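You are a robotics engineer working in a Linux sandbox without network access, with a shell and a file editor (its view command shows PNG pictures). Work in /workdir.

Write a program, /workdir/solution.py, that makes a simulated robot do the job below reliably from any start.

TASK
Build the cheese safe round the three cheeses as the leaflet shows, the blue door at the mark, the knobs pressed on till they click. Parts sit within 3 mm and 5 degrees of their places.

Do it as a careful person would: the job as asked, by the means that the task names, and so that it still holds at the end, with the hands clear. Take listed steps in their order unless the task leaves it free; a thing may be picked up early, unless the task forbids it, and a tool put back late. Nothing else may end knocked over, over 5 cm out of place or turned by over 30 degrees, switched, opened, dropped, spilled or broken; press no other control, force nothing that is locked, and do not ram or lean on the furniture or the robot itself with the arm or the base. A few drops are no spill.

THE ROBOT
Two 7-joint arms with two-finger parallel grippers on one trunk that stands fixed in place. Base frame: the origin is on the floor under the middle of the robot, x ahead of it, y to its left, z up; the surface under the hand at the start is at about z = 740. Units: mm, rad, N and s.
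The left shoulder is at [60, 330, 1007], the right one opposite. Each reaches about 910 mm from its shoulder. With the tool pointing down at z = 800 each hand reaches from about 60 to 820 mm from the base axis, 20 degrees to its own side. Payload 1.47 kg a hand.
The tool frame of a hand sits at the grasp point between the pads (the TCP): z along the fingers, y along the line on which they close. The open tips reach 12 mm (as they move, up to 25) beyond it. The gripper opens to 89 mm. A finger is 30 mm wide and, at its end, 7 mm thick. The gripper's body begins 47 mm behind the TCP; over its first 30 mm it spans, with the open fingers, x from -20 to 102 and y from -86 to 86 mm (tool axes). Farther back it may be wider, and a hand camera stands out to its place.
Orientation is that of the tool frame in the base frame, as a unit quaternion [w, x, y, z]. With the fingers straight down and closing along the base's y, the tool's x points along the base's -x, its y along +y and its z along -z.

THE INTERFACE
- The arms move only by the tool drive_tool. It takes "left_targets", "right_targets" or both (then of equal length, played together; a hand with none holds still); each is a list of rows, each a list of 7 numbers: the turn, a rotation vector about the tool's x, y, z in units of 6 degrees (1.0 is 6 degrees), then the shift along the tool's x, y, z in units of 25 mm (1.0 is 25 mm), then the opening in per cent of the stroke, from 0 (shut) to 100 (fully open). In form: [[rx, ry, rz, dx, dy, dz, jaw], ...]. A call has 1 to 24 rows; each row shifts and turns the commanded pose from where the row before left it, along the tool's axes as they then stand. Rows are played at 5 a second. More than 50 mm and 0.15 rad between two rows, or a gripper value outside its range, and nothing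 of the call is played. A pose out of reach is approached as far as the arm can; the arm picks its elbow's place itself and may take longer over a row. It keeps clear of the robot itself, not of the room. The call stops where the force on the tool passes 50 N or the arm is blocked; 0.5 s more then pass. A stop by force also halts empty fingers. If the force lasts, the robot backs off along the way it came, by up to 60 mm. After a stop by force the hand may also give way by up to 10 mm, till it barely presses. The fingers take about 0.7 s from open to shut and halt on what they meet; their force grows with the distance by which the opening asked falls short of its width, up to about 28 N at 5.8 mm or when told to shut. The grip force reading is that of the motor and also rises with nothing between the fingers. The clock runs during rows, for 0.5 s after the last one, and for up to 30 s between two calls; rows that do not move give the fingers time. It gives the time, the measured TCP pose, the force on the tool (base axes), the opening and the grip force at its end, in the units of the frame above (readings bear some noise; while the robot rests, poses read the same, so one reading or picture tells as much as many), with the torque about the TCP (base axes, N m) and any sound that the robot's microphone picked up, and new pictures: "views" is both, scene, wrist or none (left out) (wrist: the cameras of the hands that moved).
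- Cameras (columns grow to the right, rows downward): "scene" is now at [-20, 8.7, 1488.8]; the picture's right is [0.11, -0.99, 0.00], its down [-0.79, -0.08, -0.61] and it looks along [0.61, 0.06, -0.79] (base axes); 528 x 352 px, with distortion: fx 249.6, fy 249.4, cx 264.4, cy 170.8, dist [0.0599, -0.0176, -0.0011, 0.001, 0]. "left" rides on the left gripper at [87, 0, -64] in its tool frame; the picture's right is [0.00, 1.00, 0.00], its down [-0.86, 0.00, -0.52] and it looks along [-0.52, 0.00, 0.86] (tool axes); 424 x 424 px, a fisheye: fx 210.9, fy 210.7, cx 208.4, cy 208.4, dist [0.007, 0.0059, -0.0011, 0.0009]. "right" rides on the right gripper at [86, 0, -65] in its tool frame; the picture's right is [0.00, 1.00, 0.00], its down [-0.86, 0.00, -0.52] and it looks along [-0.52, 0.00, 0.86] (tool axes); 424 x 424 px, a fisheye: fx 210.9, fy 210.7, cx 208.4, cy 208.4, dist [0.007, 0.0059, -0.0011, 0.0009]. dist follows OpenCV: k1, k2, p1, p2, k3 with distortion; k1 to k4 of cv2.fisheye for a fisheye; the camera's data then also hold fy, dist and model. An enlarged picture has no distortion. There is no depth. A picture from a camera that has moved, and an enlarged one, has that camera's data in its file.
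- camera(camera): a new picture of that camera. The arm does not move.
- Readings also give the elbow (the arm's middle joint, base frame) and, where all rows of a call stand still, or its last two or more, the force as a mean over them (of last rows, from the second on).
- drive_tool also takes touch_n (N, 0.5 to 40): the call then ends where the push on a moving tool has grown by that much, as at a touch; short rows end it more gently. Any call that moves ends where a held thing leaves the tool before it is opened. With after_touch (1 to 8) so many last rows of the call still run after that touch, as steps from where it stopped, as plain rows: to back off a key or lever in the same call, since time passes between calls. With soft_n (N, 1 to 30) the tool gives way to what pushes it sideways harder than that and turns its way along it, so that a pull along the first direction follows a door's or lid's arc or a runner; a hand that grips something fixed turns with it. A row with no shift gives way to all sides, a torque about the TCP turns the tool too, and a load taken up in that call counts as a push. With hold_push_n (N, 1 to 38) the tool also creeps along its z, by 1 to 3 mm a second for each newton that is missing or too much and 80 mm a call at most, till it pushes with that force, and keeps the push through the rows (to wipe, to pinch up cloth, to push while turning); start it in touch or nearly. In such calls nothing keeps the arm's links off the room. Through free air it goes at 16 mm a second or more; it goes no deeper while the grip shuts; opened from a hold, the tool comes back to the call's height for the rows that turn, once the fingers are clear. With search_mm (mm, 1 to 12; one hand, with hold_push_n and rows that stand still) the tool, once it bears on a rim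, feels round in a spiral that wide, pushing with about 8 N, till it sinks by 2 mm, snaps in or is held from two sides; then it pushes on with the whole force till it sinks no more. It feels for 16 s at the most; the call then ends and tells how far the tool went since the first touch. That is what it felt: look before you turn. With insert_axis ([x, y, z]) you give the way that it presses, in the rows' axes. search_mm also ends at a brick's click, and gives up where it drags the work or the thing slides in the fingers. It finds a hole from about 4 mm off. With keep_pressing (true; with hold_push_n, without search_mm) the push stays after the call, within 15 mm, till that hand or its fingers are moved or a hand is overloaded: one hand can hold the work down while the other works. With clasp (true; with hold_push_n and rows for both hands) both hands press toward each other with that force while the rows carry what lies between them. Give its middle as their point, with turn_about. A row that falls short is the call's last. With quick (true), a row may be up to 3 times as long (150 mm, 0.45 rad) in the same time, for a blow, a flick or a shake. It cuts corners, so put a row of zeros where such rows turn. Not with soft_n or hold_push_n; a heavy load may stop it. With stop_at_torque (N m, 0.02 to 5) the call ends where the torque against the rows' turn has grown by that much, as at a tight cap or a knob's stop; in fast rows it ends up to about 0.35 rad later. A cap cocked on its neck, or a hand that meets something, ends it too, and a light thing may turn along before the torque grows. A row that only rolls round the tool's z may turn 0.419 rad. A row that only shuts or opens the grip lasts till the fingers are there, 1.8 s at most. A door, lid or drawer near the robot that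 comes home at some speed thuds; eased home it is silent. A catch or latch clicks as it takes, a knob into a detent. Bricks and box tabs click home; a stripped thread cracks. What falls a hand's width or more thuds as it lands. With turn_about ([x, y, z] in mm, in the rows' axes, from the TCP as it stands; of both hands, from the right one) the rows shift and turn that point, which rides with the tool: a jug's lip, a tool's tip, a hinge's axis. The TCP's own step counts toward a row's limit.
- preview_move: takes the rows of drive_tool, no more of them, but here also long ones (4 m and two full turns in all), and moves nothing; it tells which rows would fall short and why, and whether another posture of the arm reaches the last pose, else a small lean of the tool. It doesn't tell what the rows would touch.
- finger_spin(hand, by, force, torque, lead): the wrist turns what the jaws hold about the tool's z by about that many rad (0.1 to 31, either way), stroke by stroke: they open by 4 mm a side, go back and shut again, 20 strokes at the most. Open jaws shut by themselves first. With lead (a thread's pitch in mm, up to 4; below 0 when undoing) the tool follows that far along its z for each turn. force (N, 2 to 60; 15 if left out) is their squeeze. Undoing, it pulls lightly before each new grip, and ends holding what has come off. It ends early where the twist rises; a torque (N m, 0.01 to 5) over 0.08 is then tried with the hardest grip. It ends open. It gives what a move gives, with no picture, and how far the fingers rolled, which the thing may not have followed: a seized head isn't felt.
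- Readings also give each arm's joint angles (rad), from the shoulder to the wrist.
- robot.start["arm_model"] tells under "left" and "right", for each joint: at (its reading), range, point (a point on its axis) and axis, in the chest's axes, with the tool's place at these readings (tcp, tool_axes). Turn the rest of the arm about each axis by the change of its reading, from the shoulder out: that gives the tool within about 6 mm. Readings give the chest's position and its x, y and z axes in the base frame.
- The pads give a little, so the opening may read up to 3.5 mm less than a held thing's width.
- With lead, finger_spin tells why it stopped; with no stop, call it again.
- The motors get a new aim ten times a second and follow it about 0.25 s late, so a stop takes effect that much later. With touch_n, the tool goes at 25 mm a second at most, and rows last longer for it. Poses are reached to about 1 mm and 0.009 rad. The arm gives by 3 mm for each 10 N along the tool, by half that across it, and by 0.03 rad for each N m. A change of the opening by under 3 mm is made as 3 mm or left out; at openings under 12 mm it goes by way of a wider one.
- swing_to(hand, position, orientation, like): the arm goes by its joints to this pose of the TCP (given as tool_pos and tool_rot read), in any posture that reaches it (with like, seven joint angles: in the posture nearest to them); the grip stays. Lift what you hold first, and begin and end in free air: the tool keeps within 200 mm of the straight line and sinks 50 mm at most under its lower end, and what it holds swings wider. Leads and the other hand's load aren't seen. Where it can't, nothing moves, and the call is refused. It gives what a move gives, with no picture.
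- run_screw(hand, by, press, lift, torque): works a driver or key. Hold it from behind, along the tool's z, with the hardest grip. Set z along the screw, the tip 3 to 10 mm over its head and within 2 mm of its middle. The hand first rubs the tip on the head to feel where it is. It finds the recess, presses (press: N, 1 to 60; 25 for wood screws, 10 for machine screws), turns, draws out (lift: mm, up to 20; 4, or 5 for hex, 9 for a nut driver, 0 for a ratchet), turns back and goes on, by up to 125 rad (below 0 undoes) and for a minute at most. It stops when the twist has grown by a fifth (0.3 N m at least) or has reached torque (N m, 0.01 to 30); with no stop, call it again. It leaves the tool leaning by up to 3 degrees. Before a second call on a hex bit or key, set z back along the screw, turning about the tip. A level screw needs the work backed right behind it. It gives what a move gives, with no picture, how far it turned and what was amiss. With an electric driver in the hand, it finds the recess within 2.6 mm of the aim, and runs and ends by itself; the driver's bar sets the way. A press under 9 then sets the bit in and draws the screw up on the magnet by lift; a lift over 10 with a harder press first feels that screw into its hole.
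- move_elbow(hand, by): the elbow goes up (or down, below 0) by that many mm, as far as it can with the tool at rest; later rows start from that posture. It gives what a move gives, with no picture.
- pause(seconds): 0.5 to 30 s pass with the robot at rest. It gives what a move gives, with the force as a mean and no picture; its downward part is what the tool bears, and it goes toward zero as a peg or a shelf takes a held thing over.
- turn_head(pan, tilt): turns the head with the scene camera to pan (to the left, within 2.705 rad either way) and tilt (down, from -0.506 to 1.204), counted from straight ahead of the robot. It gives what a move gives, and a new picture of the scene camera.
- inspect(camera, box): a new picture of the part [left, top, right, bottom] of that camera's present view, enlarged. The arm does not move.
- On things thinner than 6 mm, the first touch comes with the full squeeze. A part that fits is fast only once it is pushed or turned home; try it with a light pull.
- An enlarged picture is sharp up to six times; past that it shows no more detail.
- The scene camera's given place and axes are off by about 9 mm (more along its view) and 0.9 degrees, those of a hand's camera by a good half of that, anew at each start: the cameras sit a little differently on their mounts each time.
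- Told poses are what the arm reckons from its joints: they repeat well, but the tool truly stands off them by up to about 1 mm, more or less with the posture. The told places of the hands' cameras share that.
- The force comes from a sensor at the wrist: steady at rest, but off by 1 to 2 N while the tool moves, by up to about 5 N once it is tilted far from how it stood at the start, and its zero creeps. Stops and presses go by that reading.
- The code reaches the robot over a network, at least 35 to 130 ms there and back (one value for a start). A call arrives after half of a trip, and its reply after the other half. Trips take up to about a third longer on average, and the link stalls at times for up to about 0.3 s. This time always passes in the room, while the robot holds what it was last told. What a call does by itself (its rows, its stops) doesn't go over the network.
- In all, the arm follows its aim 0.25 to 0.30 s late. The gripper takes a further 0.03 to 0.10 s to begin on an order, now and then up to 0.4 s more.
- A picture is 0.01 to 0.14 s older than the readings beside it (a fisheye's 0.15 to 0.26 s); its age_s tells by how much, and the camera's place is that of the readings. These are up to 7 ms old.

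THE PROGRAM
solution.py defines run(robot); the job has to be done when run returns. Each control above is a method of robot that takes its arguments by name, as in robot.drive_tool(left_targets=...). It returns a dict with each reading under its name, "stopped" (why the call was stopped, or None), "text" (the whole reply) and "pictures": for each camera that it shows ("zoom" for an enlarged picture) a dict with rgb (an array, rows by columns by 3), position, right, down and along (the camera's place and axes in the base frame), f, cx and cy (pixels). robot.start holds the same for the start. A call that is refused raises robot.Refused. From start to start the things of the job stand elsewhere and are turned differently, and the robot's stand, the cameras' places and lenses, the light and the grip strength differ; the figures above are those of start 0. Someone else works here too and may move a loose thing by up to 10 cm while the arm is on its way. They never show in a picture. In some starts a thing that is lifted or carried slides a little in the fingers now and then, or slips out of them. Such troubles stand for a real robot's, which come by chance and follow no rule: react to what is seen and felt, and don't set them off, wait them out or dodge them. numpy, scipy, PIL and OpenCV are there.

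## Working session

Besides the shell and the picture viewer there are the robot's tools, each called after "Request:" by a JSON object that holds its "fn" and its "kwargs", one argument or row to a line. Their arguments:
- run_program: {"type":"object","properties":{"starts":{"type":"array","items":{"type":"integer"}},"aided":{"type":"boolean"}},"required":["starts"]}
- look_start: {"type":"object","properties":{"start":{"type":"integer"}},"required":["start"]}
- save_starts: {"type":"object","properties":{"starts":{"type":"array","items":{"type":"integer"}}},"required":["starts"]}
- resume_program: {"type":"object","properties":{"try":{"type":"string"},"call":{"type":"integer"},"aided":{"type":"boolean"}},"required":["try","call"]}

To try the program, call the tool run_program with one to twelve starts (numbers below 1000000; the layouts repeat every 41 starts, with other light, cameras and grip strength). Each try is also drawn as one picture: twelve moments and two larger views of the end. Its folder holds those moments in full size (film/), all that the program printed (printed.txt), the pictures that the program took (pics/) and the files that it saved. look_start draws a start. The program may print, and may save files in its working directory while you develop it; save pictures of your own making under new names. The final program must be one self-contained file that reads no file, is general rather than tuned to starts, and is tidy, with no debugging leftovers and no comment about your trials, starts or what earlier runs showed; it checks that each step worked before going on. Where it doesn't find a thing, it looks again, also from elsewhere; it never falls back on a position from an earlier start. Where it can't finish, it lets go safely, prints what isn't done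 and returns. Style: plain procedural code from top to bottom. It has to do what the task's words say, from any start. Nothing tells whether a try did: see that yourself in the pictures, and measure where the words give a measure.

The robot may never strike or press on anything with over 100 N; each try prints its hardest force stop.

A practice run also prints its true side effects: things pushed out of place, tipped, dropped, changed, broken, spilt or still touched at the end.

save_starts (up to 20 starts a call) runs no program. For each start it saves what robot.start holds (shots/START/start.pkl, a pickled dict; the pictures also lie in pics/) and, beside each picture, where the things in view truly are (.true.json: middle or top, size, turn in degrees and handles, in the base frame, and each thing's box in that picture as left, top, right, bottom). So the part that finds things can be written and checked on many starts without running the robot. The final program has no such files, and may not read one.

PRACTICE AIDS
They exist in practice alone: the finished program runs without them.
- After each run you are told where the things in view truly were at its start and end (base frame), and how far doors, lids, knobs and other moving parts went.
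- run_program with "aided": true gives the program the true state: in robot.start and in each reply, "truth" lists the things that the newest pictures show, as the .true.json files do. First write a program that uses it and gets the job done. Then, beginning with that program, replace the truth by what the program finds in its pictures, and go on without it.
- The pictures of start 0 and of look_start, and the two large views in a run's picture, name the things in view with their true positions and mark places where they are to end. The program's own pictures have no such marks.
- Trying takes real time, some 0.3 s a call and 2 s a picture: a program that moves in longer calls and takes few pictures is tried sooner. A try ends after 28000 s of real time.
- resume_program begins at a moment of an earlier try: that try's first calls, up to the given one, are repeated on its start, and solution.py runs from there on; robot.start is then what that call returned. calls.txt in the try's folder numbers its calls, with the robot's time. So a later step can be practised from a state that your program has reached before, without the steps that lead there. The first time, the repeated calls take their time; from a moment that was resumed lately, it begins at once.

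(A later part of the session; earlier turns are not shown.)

```bash
cd /workdir; cat src/d_motion.py src/f_plan.py
```

```text
# ---------------------------------------------------------------- moving

def call(command, **arguments):
    try:
        reply = getattr(link["robot"], command)(**arguments)
    except link["robot"].Refused as refusal:
        raise Trouble("the robot refused: %s" % refusal)
    link["now"].update(reply)
    link["heard"] += " ".join(line for line in reply["text"].splitlines() if line.startswith("heard"))
    return reply


def tool(hand):
    pose = frame(*link["now"][hand + "_tool_pos"])
    pose[:3, :3] = Rotation.from_quat(np.roll(link["now"][hand + "_tool_rot"], -1)).as_matrix()
    return pose


def opening(hand):
    return link["now"][hand + "_gripper_width"]


def force(hand):
    return np.array(link["now"][hand + "_contact_force"], float)


def wrist_of(hand, pose):
    return pose[..., :3, 3] - HAND_LENGTH * pose[..., :3, 2] - SHOULDER[hand]


def heading(hand, pose):
    wrist = wrist_of(hand, pose)
    return np.degrees(np.arctan2(wrist[..., 1], wrist[..., 0]))


def wrist_turn(hand, pose):
    return wrap(yaw_of(pose) - heading(hand, pose))


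def spare_reach(hand, pose):
    wrist = wrist_of(hand, pose)
    along = (wrist * pose[..., :3, 2]).sum(-1)
    return UPPER_ARM + FOREARM - np.hypot(along, np.sqrt((wrist ** 2).sum(-1) - along ** 2) - WRIST_OFFSET)


def within_reach(hand, pose, spare=6.0):
    """The pose, drawn level toward the shoulder as far as the arm needs."""
    inward = frame(yaw=heading(hand, pose))[:3, 0]
    for _ in range(8):
        pose = frame(*inward * min(spare_reach(hand, pose) - spare, 0.0)) @ pose
    return pose


def swing(hand, pose):
    """Go by the joints to a pose, in the plain posture with the elbow up."""
    wrist, side = wrist_of(hand, pose), np.sign(SHOULDER[hand][1])
    out = np.hypot(*wrist[:2]) - WRIST_OFFSET
    span, lean = np.hypot(out, wrist[2]), np.arctan2(out, wrist[2])
    upper = lean - np.arccos((UPPER_ARM ** 2 + span ** 2 - FOREARM ** 2) / (2 * UPPER_ARM * span)) - 0.177
    fore = lean + np.arccos((FOREARM ** 2 + span ** 2 - UPPER_ARM ** 2) / (2 * FOREARM * span)) + 0.223
    like = [-side * np.radians(heading(hand, pose)), upper, 0.0, fore - upper, 0.0, np.pi - fore,
            side * np.radians(wrist_turn(hand, pose))]
    call("swing_to", hand=hand, position=pose[:3, 3].tolist(), like=[float(angle) for angle in like],
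         orientation=np.roll(Rotation.from_matrix(pose[:3, :3]).as_quat(), 1).tolist())


def drive(hand, poses, pace=40.0, **options):
    """Take the tool from where it stands through the poses, `pace` mm a row. Tells why it stopped, if it did."""
    rows, here = [], tool(hand)
    for pose in poses:
        whole = untwist(inv(here) @ pose)
        count = int(max(np.linalg.norm(whole[:3]) / pace, np.linalg.norm(whole[3:]) / min(8.4, pace / 2))) + 1
        marks = [between(here, pose, index / count) for index in range(count + 1)]
        for before, after in zip(marks, marks[1:]):
            step = untwist(inv(before) @ after)
            rows.append(np.r_[step[3:] / 6, step[:3] / 25, np.clip(100 * jaw[hand] / STROKE, 0, 100)].tolist())
        here = pose
    for first in range(0, len(rows), 24):
        stopped = call("drive_tool", **{hand + "_targets": rows[first:first + 24]}, **options)["stopped"]
        check_load(hand, stopped)
        if stopped:
            return stopped
    return None


def empty(hand, kind):
    """Whether the fingers have closed farther than a thing of some kind would let them."""
    return opening(hand) < max(HANDLING[kind][0] - 4.5, jaw[hand] + 0.9)


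def check_load(hand, stopped):
    """Notice if the held thing has left the fingers. Right over a seat, it is likely to have fallen into that;
    anywhere else it has to be searched for."""
    if hand not in load:
        return
    name, held = load[hand]
    if empty(hand, kind_of(name)) or "left the tool" in (stopped or ""):
        link["fell"] = tool(hand) @ held
        for place, holder in (link["taken from"], link["bound for"]):
            if holder and name != "roof" and apart(link["fell"], place) < 8:
                things[name], seat[name] = place, holder
        del load[hand]
        fallen.add(name)
        raise Trouble("the %s slipped out of the fingers" % kind_of(name))


def rise(hand, height, pace=20.0, **options):
    return drive(hand, [raised(tool(hand), height)], pace, **options)


def set_jaw(hand, width):
    jaw[hand] = width
    drive(hand, [tool(hand)])


def hand_points(width):
    return skin(hand_solids(width) + CAMERA_SOLIDS, 14.0)


def body_of(hand):
    """Points on the hand and on what it holds, in the tool's axes."""
    if hand not in load:
        return np.vstack([hand_points(opening(hand)), hand_points(jaw[hand])])
    name, held = load[hand]
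    return np.vstack([hand_points(opening(hand)), apply(held, skin(SOLIDS[kind_of(name)], 12.0))])


def room_for(body, pose, solids):
    """How far points that ride with the tool stay from the solids and from all below them, up to 60 mm."""
    points, room = apply(pose, body), 60.0
    for place, solid in solids:
        middle, size = apply(place, solid.mean(0)), np.abs(place[:3, :3]) @ (solid[1] - solid[0]) / 2
        near = points[(points[:, 2] < middle[2] + size[2] + room) & (np.abs(points - middle)[:, :2] < size[:2] + room).all(1)]
        room = np.min(distance_to(np.maximum(near, [-np.inf, -np.inf, middle[2]]), [(place, solid)]), initial=room)
    return float(room)


def column(hand, pose, height):
    """Poses from one straight up to a height, bent toward the shoulder where the arm ends."""
    spare = min(6.0, spare_reach(hand, pose))
    return [within_reach(hand, raised(pose, up), spare)
            for up in np.linspace(0, height - pose[2, 3], int((height - pose[2, 3]) / 38) + 2)]


def crossing(hand, start, end):
    """Poses between two, turning the way that the wrist allows."""
    turn = wrist_turn(hand, end) - wrist_turn(hand, start) + heading(hand, end) - heading(hand, start)
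    count = int(max(np.linalg.norm(end[:3, 3] - start[:3, 3]) / 38, abs(turn) / 7.5)) + 1
    unturned = end.copy()
    unturned[:3, :3] = frame(yaw=-turn)[:3, :3] @ end[:3, :3]
    poses = [between(start, unturned, index / count) for index in range(count + 1)]
    for index, pose in enumerate(poses):
        pose[:3, :3] = frame(yaw=turn * index / count)[:3, :3] @ pose[:3, :3]
    return [within_reach(hand, pose, min(6.0, spare_reach(hand, start), spare_reach(hand, end))) for pose in poses]


def distinct(poses):
    return [pose for before, pose in zip(poses, poses[1:]) if not np.allclose(before, pose, atol=1e-3)]


def travel(hand, goal):
    """Go to a pose by the lowest way that is clear of everything, feeling the way down where it is narrow."""
    start, body, solids = tool(hand), body_of(hand), all_but()
    at_ends = min(room_for(body, start, solids), room_for(body, goal, solids))
    ways = []
    for height in max(start[2, 3], goal[2, 3]) + np.array([0, 20, 45, 75, 110, 150, 200, 260, 320]):
        up, down = column(hand, start, height), column(hand, goal, height)[::-1]
        across = crossing(hand, up[-1], down[0])
        short = len(across) <= 3 and height == max(start[2, 3], goal[2, 3])
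        overhead = min(room_for(body, pose, solids) for pose in across) - (min(at_ends - 1, 20) if short else 20)
        spare = min(overhead, min(room_for(body, pose, solids) for pose in up + down) - min(at_ends - 1, 8), 0)
        ways.append((spare, min(overhead - SLIDING_ROOM * (hand in load and not short), 0), up + across, down))
        if ways[-1][:2] == (0, 0) or height > 1150:
            break
    spare, _, over, down = max(ways, key=lambda way: way[:2])
    if spare < -6 or room_for(body, goal, solids) < 0:
        raise Trouble("no clear way for the %s hand" % hand)
    roomy = len(list(itertools.takewhile(lambda pose: room_for(body, pose, solids) > 11, down[1:]))) + 1
    pace = 25.0 if hand in load and load[hand][0] in KNOBS else 40.0
    if (drive(hand, distinct([start] + over + down[:roomy]), pace) or drive(hand, distinct(down[roomy - 1:]), touch_n=8.0)
            or np.linalg.norm(tool(hand)[:3, 3] - goal[:3, 3]) > 8):
        raise Trouble("the %s hand was stopped on its way" % hand)


def park_pose(hand):
    side = np.sign(SHOULDER[hand][1])
    return grip(300, 500 * side, 1100, 90 * side)


def twisted(hand):
    """Whether the arm has wound itself far from the plain posture."""
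    return abs(link["now"][hand + "_joint angles"][2]) > 1.4


def park(hand):
    """Take the hand out of the way, and unwind the arm there."""
    try:
        travel(hand, park_pose(hand))
    except Trouble:
        if room_for(body_of(hand), raised(tool(hand), -50), all_but()) < 30:
            raise
    swing(hand, park_pose(hand))


# ---------------------------------------------------------------- planning

def pinch(low, width, yaw=0.0, tilt=0.0, x=0.0, y=0.0):
    """Tool pose that holds a thing of some width with the lowest corner of the fingers at the height `low`."""
    lean = np.radians(tilt)
    return grip(x, y, low + 15 * abs(np.sin(lean)) + 8 * np.cos(lean), yaw, tilt) @ frame(z=8 - finger_reach(width))


# For each kind: its width in the jaws, their opening round it, how far the empty hand stays above its grip,
# how far it is lifted to come free, and how high it is held over its place.
HANDLING = {"cheese": (50, 68, 48, 25, 80), "post": (24, 42, 72, 30, 46), "panel": (6, 22, 52, 32, 160),
            "roof": (14, 40, 40, 20, 32), "knob": (19, 42, 40, 20, 40), "door": (14, 32, 48, 32, 168)}
LIGHT_GRIP = {"knob": 17.0}   # the opening asked for; fingers that are told to shut would flick a sliding knob away
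SAME_TURNS = {"cheese": range(0, 360, 15), "knob": range(0, 360, 15), "panel": (0, 180), "door": (0, 180),
              "post": (0,), "roof": (0,)}

# Grasps as (cost, tool pose). Deep ones come cheapest, since a thing may slide in the fingers.
GRIPS = {
    "cheese": [(abs(tilt) / 8, pinch(6, 50, 0, tilt)) for tilt in (0, 12, -12, 24)],
    "post": [(abs(tilt) / 6, pinch(POST_TOP - 39, 24, yaw, tilt)) for yaw in (0, 90, 180, 270) for tilt in (0, 12, -12)],
    "panel": [(abs(tilt) / 5 + x / 15 + (38 - depth) / 4, pinch(PANEL_TOP - depth, 6, 0, tilt, x)) for depth in (38, 30, 20)
              for tilt, x in ((0, 0), (7, 0), (-7, 0), (-14, 10), (0, 46), (-7, 42), (-14, 36), (-21, 35))],
    "roof": [(abs(tilt) / 6, pinch(ROOF_TOP + 1.5, 14, yaw, tilt)) for yaw in (0, 180) for tilt in (0, 10, -10, 20)],
    "knob": [(abs(tilt) / 6 + x / 2, pinch(2.5, 19, 0, tilt, x))
             for tilt, x in ((0, 0), (12, 0), (-12, 0), (24, 0), (-24, 0), (36, 0), (-12, 9))],
    "door": [(abs(tilt) / 6 + (36 - depth) / 2, pinch(DOOR_TOP - depth, 14, 0, tilt))
             for depth in (36, 29) for tilt in (0, 8, -8, 16, 24)]
    + [(16 + abs(tilt) / 8, pinch(DOOR_FRAME + 1.5, 2 * HALF_BLOCK, 90, tilt)) for tilt in (0, 8, 16, 24, -8, -16)],
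}

# Grasps for a toppled cheese or knob whose top leans toward +x. The first can right it; the others only move it.
LYING_GRIPS = {
    "cheese": [(0, pinch(17.5, 50, 0, -15, -1))]
    + [(6 + abs(tilt) / 6, pinch(15, 50, yaw, tilt)) for yaw in (0, 180) for tilt in (0, 15, -15, 30)],
    "knob": [(0, pinch(2, 19, 0, -15, 6))]
    + [(6 + abs(tilt) / 6 + abs(x) / 6, frame(yaw=yaw) @ pinch(2, 19, 0, tilt, x)) for yaw in (0, 90, 180, 270)
       for tilt, x in ((0, 0), (15, 0), (-15, 0), (30, 0), (0, 9), (0, -9), (-12, 9))],
}

# The base is slid by the walls of two rings, or by the wall of one: (cost, width, tool pose).
SLIDING_GRIPS = [(0, 27, pinch(BASE_TOP + 0.8, 27, yaw + flip, 0, x, y))
                 for x, y, yaw in ((0, -31.5, 90), (18.2, 0, 30), (-18.2, 0, 150)) for flip in (0, 180)] + [
    (2, 7, frame(x, y, 0, outward + turn) @ pinch(BASE_TOP + 0.8, 7, flip, 0, 0, 27.5))
    for (x, y), outward in zip(RINGS, (0, 120, -120)) for turn in (-80, -40, 0, 40, 80) for flip in (0, 180)]

PLACES = {
    "cheese": [frame(x, y, BASE_TOP) for x, y in RINGS],
    "post": [frame(x, y, BASE_TOP, yaw) for x, y, yaw in CORNERS],
    "panel": [frame(80, 0, BASE_TOP, 90), frame(0, 80, BASE_TOP), frame(-80, 0, BASE_TOP, 90)],
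    "roof": [frame(z=BASE_TOP + POST_TOP)],
    "knob": [frame(1.05 * x, 1.05 * y, BASE_TOP + POST_TOP + ROOF_TOP) for x, y, _ in CORNERS],
    "door": [frame(0, -80, BASE_TOP)],
}
HANDS = {"cheese": ("right", "left"), "post": ("left",), "panel": ("left",), "roof": ("right",),
         "knob": ("right", "left"), "door": ("left",)}
BARRED = 100.0


def by_ends(kind, grasp):
    return kind == "door" and abs(grasp[0, 1]) > 0.7


def handling(kind, grasp):
    """A door that stands too far off to be taken by its faces is taken by the ends of its block, with wider jaws."""
    return (2 * HALF_BLOCK, 70, 36) + HANDLING[kind][3:] if by_ends(kind, grasp) else HANDLING[kind]


def strain(hand, poses):
    """How ill tool poses suit an arm: near 0 if they are easy, BARRED if they cannot be taken."""
    spare, turn = spare_reach(hand, poses), np.abs(wrist_turn(hand, poses))
    return 3 * ramp(spare, 35, 5) + (turn / 140) ** 2 + 6 * ramp(turn, 140, 165) + BARRED * ((spare < 5) | (turn > 165))


def best_pose(hand, poses, lift, width, solids):
    """The cheapest (cost, pose) of some tool poses, from each of which the hand has to rise by `lift`."""
    body, best = hand_points(width), (BARRED, poses[0])
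    costs = [strain(hand, raised(pose, lift)) + abs(wrap(yaw_of(pose) - yaw_of(tool(hand)))) / 200 for pose in poses]
    for index in np.argsort(costs):
        if costs[index] < best[0]:
            room = room_for(body, poses[index], solids)
            best = min(best, (costs[index] + 4 * ramp(room, 16, 2) + BARRED * (room < 2), poses[index]),
                       key=lambda option: option[0])
    return best


def best_hold(hand, kind, pose, grasp, lift, solids):
    """The cheapest (cost, tool pose) that holds a thing of some kind standing at `pose` by a given grasp."""
    turns = SAME_TURNS[kind] if abs(pose[2, 2]) > 0.9 else (0,)
    return best_pose(hand, [pose @ frame(yaw=turn) @ grasp for turn in turns], lift, handling(kind, grasp)[1], solids)


def best_delivery(hand, names, goal, grasp):
    """The cheapest (cost, tool pose) to set one of some like things at its goal. With the door, the fingers may meet the roof."""
    kind = kind_of(names[0])
    return best_hold(hand, kind, goal, grasp, HANDLING[kind][4], all_but(*names, *["roof"] * (kind == "door")))


def choose_grasp(names, goal, hands):
    """The cheapest (cost, hand, name, tool pose) to take one of some like things and set it at the goal."""
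    kind, best = kind_of(names[0]), (BARRED, None, None, None)
    for hand, (cost, grasp) in itertools.product(hands, (LYING_GRIPS if lying(names[0]) else GRIPS)[kind]):
        cost, grasp = cost + 2.0 * (hand != link["at work"]), inv(things[names[0]]) @ footing(names[0]) @ grasp
        if cost < best[0] and goal is not None:
            cost += best_delivery(hand, names, goal, grasp)[0]
        for name in names:
            if cost < best[0]:
                more, pose = best_hold(hand, kind, things[name], grasp, handling(kind, grasp)[2], all_but(name))
                best = min(best, (cost + more + apart(pose, tool(hand)) / 300, hand, name, pose), key=lambda option: option[0])
    return best


def base_room(poses, solids):
    """How far the base stays from the solids at each of some poses."""
    own = lattice([-105, 105], [-105, 105], [5]) @ poses[:, :3, :3].transpose(0, 2, 1) + poses[:, None, :3, 3]
    theirs = (corners_of(solids, 0) * [1, 1, 0] + [0, 0, TABLE + 15] - poses[:, None, :3, 3]) @ poses[:, :3, :3]
    return np.minimum(distance_to(own, solids).min(1), distance_to(theirs, [(np.eye(4), SOLIDS["base"][0])]).min(1))


def slide_path(site, solids):
    """The (room, poses) of the roomiest of a few ways for the base to a site."""
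    base, shares = things["base"], np.linspace(0, 1, 37)
    (x, y, _), turn = base[:3, 3], wrap(yaw_of(site) - yaw_of(base))
    best = (-np.inf, [base])
    for sideways, turning in itertools.product((1, 0.6, 1.7), (1, 0.5, 2.2)):
        path = [frame(x + (site[0, 3] - x) * share, y + (site[1, 3] - y) * share ** sideways, TABLE,
                      yaw_of(base) + turn * share ** turning) for share in shares]
        rooms = base_room(np.array(path), solids)
        room = 20.0 if rooms.min() > rooms[0] - 1 else min(rooms.min(), 20.0)
        best = max(best, (room, path[::3]), key=lambda option: option[0])
        if room > min(19, rooms[-1] - 1):
            break
    return best


def in_the_way(path):
    """The cheeses and knobs that the base would run into, and the knobs that would end too close to it."""
    swept = [(pose, SOLIDS["base"][0]) for pose in path]
    gap = {name: distance_to(raised(things[name], 15)[:3, 3], swept[1:]) for name in loose(CHEESES + KNOBS)}
    return [name for name in gap if (len(path) > 1 and gap[name] < (36 if name in CHEESES else 20))
            or (name in KNOBS and distance_to(raised(things[name], 15)[:3, 3], swept[-1:]) < 85)]


def sliding_grip(path):
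    """The cheapest (cost, hand, width, grasp) by which a hand can slide the base along a path."""
    solids = all_but("base", *CHEESES, *KNOBS)
    options = sorted(((cost + strain(hand, np.array(path) @ grasp).max() + 2.0 * (hand == "left"), hand, width, grasp)
                      for hand in SHOULDER for cost, width, grasp in SLIDING_GRIPS
                      if np.abs(np.diff(wrist_turn(hand, np.array(path) @ grasp))).max() < 90),
                     key=lambda option: option[0])
    for cost, hand, width, grasp in options:
        body = hand_points(width + 20)
        if cost < BARRED and all(room_for(body, pose @ grasp, solids) > 10 for pose in path[::2]):
            return cost, hand, width, grasp
    return BARRED, None, None, None


def site_strain(sites):
    """How hard it would be to build on the base at each of some poses."""
    total = 0.0
    for kind in ("post", "panel", "roof", "knob", "door"):
        for place in PLACES[kind]:
            over, costs = sites @ raised(place, HANDLING[kind][4]), []
            for hand, (cost, grasp) in itertools.product(HANDS[kind], GRIPS[kind]):
                grasps = np.array([frame(yaw=turn) @ grasp for turn in SAME_TURNS[kind][::3 if kind == "knob" else 1]])
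                if kind in things:
                    cost += strain(hand, raised(things[kind] @ grasps, handling(kind, grasp)[2])).min()
                costs += [cost + strain(hand, over @ turned) for turned in grasps]
            total += (0.3 if kind in ("post", "knob") else 1.0) * np.min(costs, axis=0)
    return total


def choose_site():
    """Where to build: the path of the base to a place that both hands reach well, as short as may be."""
    base, fixed = things["base"], solids_of(["post rack", "panel rack", "roof", "leaflet"])
    spots = lattice(np.arange(420, 660, 10), np.arange(-180, 180, 10), [0])
    yaws = [yaw_of(base)] + [yaw for yaw in range(-180, 180, 15) if abs(wrap(yaw - yaw_of(base))) < 120]
    sites = np.tile(np.array([frame(z=TABLE, yaw=yaw) for yaw in yaws]), (len(spots), 1, 1, 1))
    sites[..., :2, 3] = spots[:, None, :2]
    sites = np.concatenate([[base], sites.reshape(-1, 4, 4)])
    corners = lattice([-105, 105], [-105, 105], [0]) @ sites[:, :3, :3].transpose(0, 2, 1) + sites[:, None, :3, 3]
    room, inside = base_room(sites, fixed), on_table(corners).min(1)
    usable = (room > 8) & (inside > -10)
    usable[0] = True
    sites, room, inside = sites[usable], room[usable], inside[usable]
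    costs = (site_strain(sites) + 4 * ramp(room, 35, 8) + 5 * ramp(inside, 20, -10)
             + np.linalg.norm(sites[:, :2, 3] - base[:2, 3], axis=1) / 100 + np.abs(wrap(yaw_of(sites) - yaw_of(base))) / 40)
    stuck = {name for name in loose(CHEESES + KNOBS) if choose_grasp([name], None, ("right",))[1] is None}
    best = (np.inf, [base])
    for index in np.argsort(costs)[:600]:
        if costs[index] >= best[0]:
            break
        room, path = slide_path(sites[index], fixed) if index else (20.0, [base])
        blockers = in_the_way(path)
        cost = costs[index] + 6 * ramp(room, 18, 2) + 0.8 * len(blockers) + 20 * len(stuck.intersection(blockers))
        if cost < best[0] and room > 4:
            best = min(best, (cost + (2 + 0.3 * sliding_grip(path)[0] if index else 0), path), key=lambda option: option[0])
    return best[1]


def free_place(hand, name, near, path):
    """A good place on the table for a cheese or knob: close to a pose, and off the path of the base."""
    points = lattice(np.arange(300, 720, 12), np.arange(-120, 560, 12) * np.sign(SHOULDER[hand][1]), [TABLE + 5])
    room = np.min([distance_to(points, all_but(name, *CHEESES, *KNOBS)) - 20, on_table(points) - 40,
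                   distance_to(points, solids_of([other for other in loose(CHEESES + KNOBS) if other != name])),
                   distance_to(points, [(pose, SOLIDS["base"][0]) for pose in path]) - 30], axis=0)
    far = np.linalg.norm(points[:, :2] - SHOULDER[hand][:2], axis=1)
    cost = np.linalg.norm(points[:, :2] - near[:2, 3], axis=1) + 20 * np.maximum(60 - room, 0) + 5 * np.maximum(far - 620, 0)
    return frame(*points[cost.argmin(), :2], TABLE)
```

```bash
cd /workdir; cat src/e_find.py
```

```text
# ---------------------------------------------------------------- finding things

def zoom(camera, eye, points):
    """An enlarged picture of the part of a camera's view that shows the points."""
    lens = link["lens", camera]
    size = np.array(lens["soft"].shape[1::-1], float)
    local = apply(inv(eye), points)
    flat = np.clip(local[:, :2] / np.maximum(local[:, 2:], 1.0), -1.3, 1.3)
    half = size * max(np.max(np.ptp(flat, axis=0) / size) / 2, (0.33 if camera in SHOULDER else 0.15) / size[1])
    window = (flat.min(0) + flat.max(0)) / 2 + half * np.array([[-1, -1], [1, -1], [1, 1], [-1, 1]])
    pixels = np.clip(project(lens, np.eye(4), np.c_[window, np.ones(4)]), 0, size)
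    left, top = np.maximum(pixels[0], [pixels[3, 0], pixels[1, 1]])
    right, bottom = np.minimum(pixels[2], [pixels[1, 0], pixels[3, 1]])
    if min(right - left, bottom - top) < 20:
        return picture(call("camera", camera=camera)["pictures"][camera], camera)
    return picture(call("inspect", camera=camera, box=[left, top, right, bottom])["pictures"]["zoom"], camera)


def look(hand, points=None):
    """A picture from a hand at rest: the whole view, or enlarged round the points."""
    call("pause", seconds=0.5)
    if points is None:
        return picture(call("camera", camera=hand)["pictures"][hand], hand)
    return zoom(hand, tool(hand) @ link["holder", hand] @ twist(mount[hand]), points)


def overview():
    """Pictures of the table from the head."""
    whole = link["head"] = picture(call("turn_head", pan=next(link["pans"]), tilt=0.85)["pictures"]["scene"], "scene")
    tiles = [lattice(xs, ys, [TABLE, TABLE + 60]) for xs in ((260, 610), (590, 980))
             for ys in ((-650, -210), (-230, 210), (190, 630))]
    return [whole] + [zoom("scene", eye_of(whole), tile) for tile in tiles]


def riders(name):
    return [other for other in things if seat.get(other) == name]


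def relocate(name, pose):
    """Note a thing's new place; what stands in it goes along. Once the roof is on, it stands for the whole safe."""
    if name == "roof" and name in fitted:
        name, pose = "base", pose @ inv(things[name]) @ things["base"]
    for other in riders(name):
        things[other] = pose @ inv(things[name]) @ things[other]
    things[name] = pose


def pattern(name):
    """The coloured patches of a thing together with all that stands in it."""
    others, kind = riders(name), kind_of(name)
    return (ON_WOOD if kind in ROUND and footing(name)[2, 3] > TABLE + 5 else PATCHES)[kind] + [
        (colour, 2 * weight / max(len(others), 4), np.round(apply(inv(things[name]) @ things[other], points)))
        for other in others for colour, weight, points in PATCHES[kind_of(other)] if weight > 0]


def loose(names):
    return [name for name in names if name in things and name not in seat]


def missing():
    held = [name for name, _ in load.values()]
    return [name for name in LARGE + CHEESES + KNOBS if name not in things and name not in held]


def find_edge(pics):
    xs, ys = np.arange(150.0, 700.0, 2.0), np.arange(-300.0, 301.0, 20.0)
    green = cv2.erode(plan_view(pics, "green", xs, ys, TABLE - 35), np.ones((7, 1), np.uint8)) > 0.7
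    link["edge"] = theilslopes(xs[green.argmax(0)] - 6, ys, method="joint")[:2]


def forget(name):
    for other in riders(name) + [name]:
        del things[other]
        seat.pop(other, None)


def survey(pics):
    """Look in pictures for the things whose places are not known."""
    survey_roof(pics)
    for name in [name for name in missing() if name in LARGE]:
        things[name] = np.eye(4)
        for other, place in RACKED.get(name, {}).items():
            things[other], seat[other] = place, name
        sweep = {"leaflet": 44, "post rack": 90}.get(name, 180)
        (score, pose), = spot(pics, pattern(name), TOP, np.arange(-sweep, sweep, 3) - 90)
        relocate(name, pose)
        if score < LEAST_SCORE[name]:
            forget(name)
    for kind in ROUND:
        wanted = [name for name in missing() if kind_of(name) == kind]
        if wanted:
            found = spot(pics, PATCHES[kind], TOP, count=len(wanted), known=all_but())
            things.update({name: pose for name, (score, pose) in zip(wanted, found) if score > LEAST_SCORE[kind]})
    survey_tops(pics)


def top_of_safe():
    return "roof" if "roof" in fitted else "base"


def survey_roof(pics):
    """Look for the fallen roof near where it fell: on the table, and on the posts."""
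    if "roof" in fallen and "roof" not in things:
        (x, y), yaws = link["fell"][:2, 3], yaw_of(link["fell"]) + np.arange(-45, 46, 3)
        score, pose = max((spot(pics, PATCHES["roof"], (x - 180, x + 180, y - 180, y + 180), yaws, z=z)[0]
                           for z in (TABLE, TABLE + BASE_TOP + POST_TOP + 10)), key=lambda found: found[0])
        if score > 0.5:
            things["roof"] = pose


def survey_tops(pics):
    """Look for fallen cheeses and knobs on the roof and on the open base."""
    for holder, name in itertools.product(sorted({"roof", top_of_safe()}), sorted(fallen)):
        if holder in things and kind_of(name) in ROUND and name not in things:
            (x, y, z), solid = things[holder][:3, 3], SOLIDS[holder][0]
            found = spot(pics, ON_WOOD[kind_of(name)], (x - 145, x + 145, y - 145, y + 145), count=5,
                         z=z + solid[1, 2], known=all_but())
            found = [pose for score, pose in found if score > 0.5 and distance_to(pose[:3, 3], [(things[holder], solid)]) < 1]
            if found:
                things[name] = found[0]


def fit_large(pics, name):
    """Fit a large thing where it is thought to be, and round about. Gives the best pose and its merit:
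    the share of its edges that was found, less a little for lying far off."""
    home, best, most = things[name], things[name], 0.0
    for x, y, spans in [(0, 0, (1.5,))] + [(x, y, (7, 2)) for x, y in itertools.product((0, -11, 11), repeat=2)]:
        pose = frame(x, y) @ home
        for span in spans:
            relocate(name, pose)
            pose, share = fit(pics, name, pose, [span, span, 0, 0, 0, 0.7 * span], [span, span, 0.5, 0.1, 0.1, 2],
                              others=all_but(name) + carried())
            pose = upright(pose, home[2, 3])
        merit = share - 0.003 * apart(pose, home)
        if merit > most + 0.015:
            best, most = pose, merit
        if most > 0.95 and len(spans) > 1:
            break
    relocate(name, home)
    return best, most


def refine(pics, name):
    """Better the place of a large thing by its edges in the head's enlarged pictures."""
    pose, share = fit_large(pics[1:], name)
    if share > 0.6:
        relocate(name, pose)


def follow(pics, name):
    """Look whether a thing has been moved a little way, and note where to. Tells whether it has."""
    (x, y, z), yaw, known = footing(name)[:3, 3], yaw_of(footing(name)), all_but(name, *riders(name))
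    yaws = [yaw] if kind_of(name) in ROUND else yaw + np.arange(-45, 46, 3)
    (stays, _), = spot(pics, pattern(name), (x - 3, x + 3, y - 3, y + 3), [yaw], z=z, known=known)
    (score, pose), = spot(pics, pattern(name), (x - 135, x + 135, y - 135, y + 135), yaws, z=z, known=known)
    if score < max(LEAST_SCORE[kind_of(name)], stays + 0.1):
        return False
    relocate(name, pose)
    return True


def on_table(points):
    """How far points lie behind the table's front edge."""
    return points[..., 0] - np.polyval(link["edge"], points[..., 1])


def adjust(camera, pics, poses, spread, base_known):
    """Find the error of a camera's place, and with it the base's place, from the base's edges in its pictures.
    `spread` is what the camera's shift, its turn and the arm's own error in each view may amount to."""
    scale = np.r_[np.repeat(spread[:2], 3), np.full(3, 0.01 if base_known else 1e3), np.full(3 * len(pics), spread[2])]
    matches = [edge_matches(pic, pose, *outline(pic, "base", pose, EDGES["base"], []), 2, True)
               for pic, pose in zip(pics, poses)]

    def misses(values):
        base = things["base"] @ frame(values[6], values[7], 0, values[8])
        eyes = [frame(*error) @ pic["told"] @ twist(values[:6]) for pic, error in zip(pics, values[9:].reshape(-1, 3))]
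        pixels = np.concatenate([((project(pic, eye, apply(base, points)) - found) * normals).sum(1)
                                 for pic, eye, (points, found, normals) in zip(pics, eyes, matches)])
        return np.r_[pixels / (1 + (pixels / 0.5) ** 2) ** 0.25, values / scale]

    solved = least_squares(misses, np.r_[mount[camera], np.zeros(len(scale) - 6)], x_scale="jac")
    mount[camera] = solved.x[:6]
    relocate("base", things["base"] @ frame(solved.x[6], solved.x[7], 0, solved.x[8]))
    return max(np.median(np.abs(solved.fun)) / 0.6, np.abs(solved.x[9:]).max() / 2.5) < 1


def corners_of(solids, margin):
    return np.vstack([apply(pose, lattice(*(solid + [[-margin], [margin]]).T)) for pose, solid in solids])


def carried():
    return [(tool(hand) @ held, solid) for hand, (name, held) in load.items() for solid in SOLIDS[kind_of(name)]]


def fit_base(pics, pose, depth, others=()):
    """Lay the base on pictures from a camera whose place is not yet known: it may be nearer or farther by `depth`."""
    way = (eye_of(pics[0]) - pose)[:3, 3]
    return max((fit(pics, "base", frame(*way / np.linalg.norm(way) * nearer) @ pose, [9, 9, 0, 0, 0, 4], [9, 9, 9, 1, 1, 4],
                    others=others) for nearer in np.linspace(-depth, depth, 9)), key=lambda found: found[1])


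def calibrate(hand):
    """Look at the base from four sides to learn how the hand's camera sits."""
    pics, poses = [], []
    for turn, aside in ((-85, 0), (-25, 70), (25, -70), (85, 0)):
        facing = heading(hand, grip(*things["base"][:3, 3]))
        view = frame(*things["base"][:2, 3], 0, facing) @ grip(-10, aside, TABLE + 245, turn)
        travel(hand, within_reach(hand, view, 15))
        pic = look(hand, corners_of(solids_of(["base"]), 20))
        x, y = things["base"][:2, 3]
        (_, pose), = spot([pic], PATCHES["base"], (x - 130, x + 130, y - 130, y + 130), TURNS)
        pose, share = fit_base([pic], pose, 22, all_but("base"))
        if share < 0.7:
            raise Trouble("the %s camera does not see the base" % hand)
        if apart(pose, things["base"]) > 20:
            relocate("base", upright(pose, TABLE))
        pics.append(pic)
        poses.append(pose)
    relocate("base", upright(poses[-1], TABLE))
    if not adjust(hand, pics, poses, (5.0, 0.35, 0.5), False):
        mount[hand] = np.zeros(6)
        raise Trouble("the views of the base do not agree")


def register_head(pics):
    """Learn how the head's camera sits from the base, whose place is known."""
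    mount["scene"] = np.zeros(6)
    (_, pose), = spot(pics, PATCHES["base"], TOP, TURNS)
    tiles = [pic for pic in pics[1:] if len(outline(pic, "base", pose, EDGES["base"], [])[0]) > 40]
    pose, _ = fit_base(tiles, pose, 52)
    for _ in range(2):
        adjust("scene", tiles, [pose] * len(tiles), (10.0, 0.7, 0.01), True)
        pose, share = fit(tiles, "base", things["base"], [2, 2, 0, 0, 0, 1], [3, 3, 3, 1, 1, 1])
    if share < 0.8:
        raise Trouble("the head does not see the base plainly")


def recognise_round(pic, name, others):
    """Measure a cheese or knob, whether it stands or has toppled."""
    kind, (x, y, z) = kind_of(name), footing(name)[:3, 3]
    (score, foot), = spot([pic], pattern(name), (x - 15, x + 15, y - 15, y + 15), [yaw_of(footing(name))], 1, 1.5, z, others)
    span, best, most = 0.65 * ROUND[kind][2][0], None, 0.7
    for lean in LEANS[kind]:
        rest, turning = resting(kind, lean), 0 < lean < 180
        for turn in range(0, 360, 30) if turning else (0,):
            start = foot @ frame(yaw=turn) @ rest
            pose, share = fit([pic], kind, start, [span, span, 0, 0, 0, 18 * turning],
                              [4, 4, 2, turning, turning, 18 * turning], others=others, pivot=inv(rest))
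            if share > most + 0.03 * turning:
                best, most = raised(pose, start[2, 3] - pose[2, 3]), share
        if lean == 0 and most > 0.84:
            break
    return best if score + most > 0.5 * LEAST_SCORE[kind] + 0.65 else None


def recognise_fallen_roof(pic, others):
    """Measure the roof where it may lie flat, on the tips of the pins, or askew on something."""
    level = upright(things["roof"], TABLE + (BASE_TOP + POST_TOP) * (things["roof"][2, 3] > TABLE + 100))
    starts = [level, raised(level, PIN_TOP - POST_TOP)] + [level @ twist([0, 0, 11, x, y, 0]) for x, y, _ in circle(0, 0, 7, 0, 8)]
    for span in (16, 5):
        found = sorted((fit([pic], "roof", start, [span, span, 0, 0, 0, span / 3], [span, span, 6, 3, 3, 2], others=others)
                        for start in starts), key=lambda one: -one[1])
        starts = [pose for pose, _ in found[:3]]
    return starts[0] if found[0][1] > 0.6 else None


def recognise_racked(pic, name, others):
    """Measure a post or sheet in its rack. A sheet may lean to either side of its slot."""
    kind, place = kind_of(name), things[seat[name]] @ RACKED[seat[name]][name]
    if kind == "post":
        pose, share = fit([pic], kind, place, [3, 3, 0, 0, 0, 2], others=others)
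        return turned_by_grooves(pic, pose) if share > 0.4 else None
    found = [fit([pic], kind, place @ twist([0, 0, 0, lean, 0, 0]), [1, 4, 0, 0, 0, 2], others=others) for lean in (0, 2.7, -2.7)]
    pose, share = max(found, key=lambda one: one[1] - 0.02 * lean_of(one[0]))
    return pose if share > 0.55 else None


def recognise(pic, name):
    """Measure a thing close to where it is thought to be. Gives its pose, or None."""
    kind, others = kind_of(name), all_but(name) + carried()
    if kind in ROUND:
        return recognise_round(pic, name, others)
    if name == "roof" and name in fallen:
        return recognise_fallen_roof(pic, others)
    if seat.get(name) in RACKED:
        return recognise_racked(pic, name, others)
    if kind in HELD_EDGES:
        pose, share = fit([pic], kind, things[name], [3, 3, 0, 0, 0, 3], edges=HELD_EDGES[kind], others=others)
    else:
        pose, share = fit_large([pic], name)
    return pose if share > 0.55 + 0.15 * (apart(pose, things[name]) > 8) else None


def locate(hand, name, pic=None):
    """Look at a thing from the hand. Tells whether it is where it was thought to be; if not, notes where it went."""
    if seat.get(name) in RACKED and not locate(hand, seat[name]):
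        return False
    points = corners_of(solids_of([name]), 18)
    points[:, 2] = np.maximum(points[:, 2], points[:, 2].max() - 60)
    pic, before = pic or look(hand, points), things[name]
    pose = recognise(pic, name)
    if pose is not None:
        turned = np.linalg.norm(untwist(inv(before) @ pose)[3:])
        near = apart(pose, before) < 18 + 12 * (kind_of(name) in ROUND) and turned < 20
        relocate(name, pose)
        return near
    if not (name == "roof" and name in fallen) and follow([look(hand)], seat.get(name, name)):
        return False
    if name in fallen or (kind_of(name) in ROUND and name not in seat):
        forget(name)
    raise Trouble("the %s is not where it was" % kind_of(name))


def fit_load(hand, pic, held, span, slack):
    """Lay the held thing on a picture, first across the jaws and then between them. Gives its pose in the
    tool's axes and its merit: the share of its edges that was found, less a little for having slid,
    most of all sideways."""
    name, before = load[hand]
    kind, pose = kind_of(name), tool(hand) @ held
    free = np.array([1, 1, 1, 1, kind not in ROUND, 1])
    across = np.array([0, 1, 0, 1, 0, 1])
    for wide, near in ((span * across, slack * across), (span * free * (1 - across), slack * free)):
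        pose, share = fit([pic], kind, pose, wide, near, HELD_EDGES.get(kind), all_but(), inv(held))
    slide = untwist(inv(tool(hand)) @ pose @ inv(before))
    way = tool(hand)[:3, :3] @ slide[:3]
    return inv(tool(hand)) @ pose, share - 0.003 * (abs(way[2]) + 3 * np.hypot(*way[:2]) + abs(slide[4]))


def search_load(hand, pic, slack):
    """Find the held thing in a picture, wherever in the jaws it may have slid."""
    name, held = load[hand]
    depths, tips = ((0, 10), (0,)) if kind_of(name) in ROUND else ((0, 12, 24), (0, -8, 8, -16, 16))
    starts = [twist([x, 0, z, 0, tip, 0]) @ held for x in (0, -10, 10) for z in depths for tip in tips]
    for count in (6, 2, 1):
        found = sorted((fit_load(hand, pic, start, [6, 0, 7, 0, 5, 0], slack) for start in starts), key=lambda one: -one[1])
        starts = [pose for pose, _ in found[:count]]
    if found[0][1] < 0.45:
        raise Trouble("the %s is not seen in the fingers" % kind_of(name))
    load[hand] = name, starts[0]


def edge_on(hand):
    """Whether the hand holds a sheet by its faces, so that its camera sees only the edge, which tells little."""
    name, held = load[hand]
    return kind_of(name) in ("panel", "door") and not by_ends(name, inv(held))


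def measure_load(hand):
    """See how the held thing lies in the fingers now."""
    name, held = load[hand]
    pic = look(hand, corners_of(carried(), 12))
    if edge_on(hand):
        load[hand] = name, fit_load(hand, pic, held, [0, 2, 0, 0, 0, 0], [0.5, 1, 0, 0.5, 0, 0.7])[0]
    else:
        search_load(hand, pic, [2, 1, 2, 0.5, 2, 0.7])
    link["hanging"] = force(hand)[2]


def wake(robot):
    link.update({"robot": robot, "now": dict(robot.start), "heard": "", "at work": "right", "bound for": (None, None),
                 "pans": itertools.cycle((0.0, 0.1, -0.1))})
    for camera, raw in robot.start["pictures"].items():
        link["lens", camera], mount[camera] = picture(raw, camera), np.zeros(6)
    for hand in SHOULDER:
        link["holder", hand], jaw[hand] = inv(tool(hand)) @ link["lens", hand]["told"], STROKE
```

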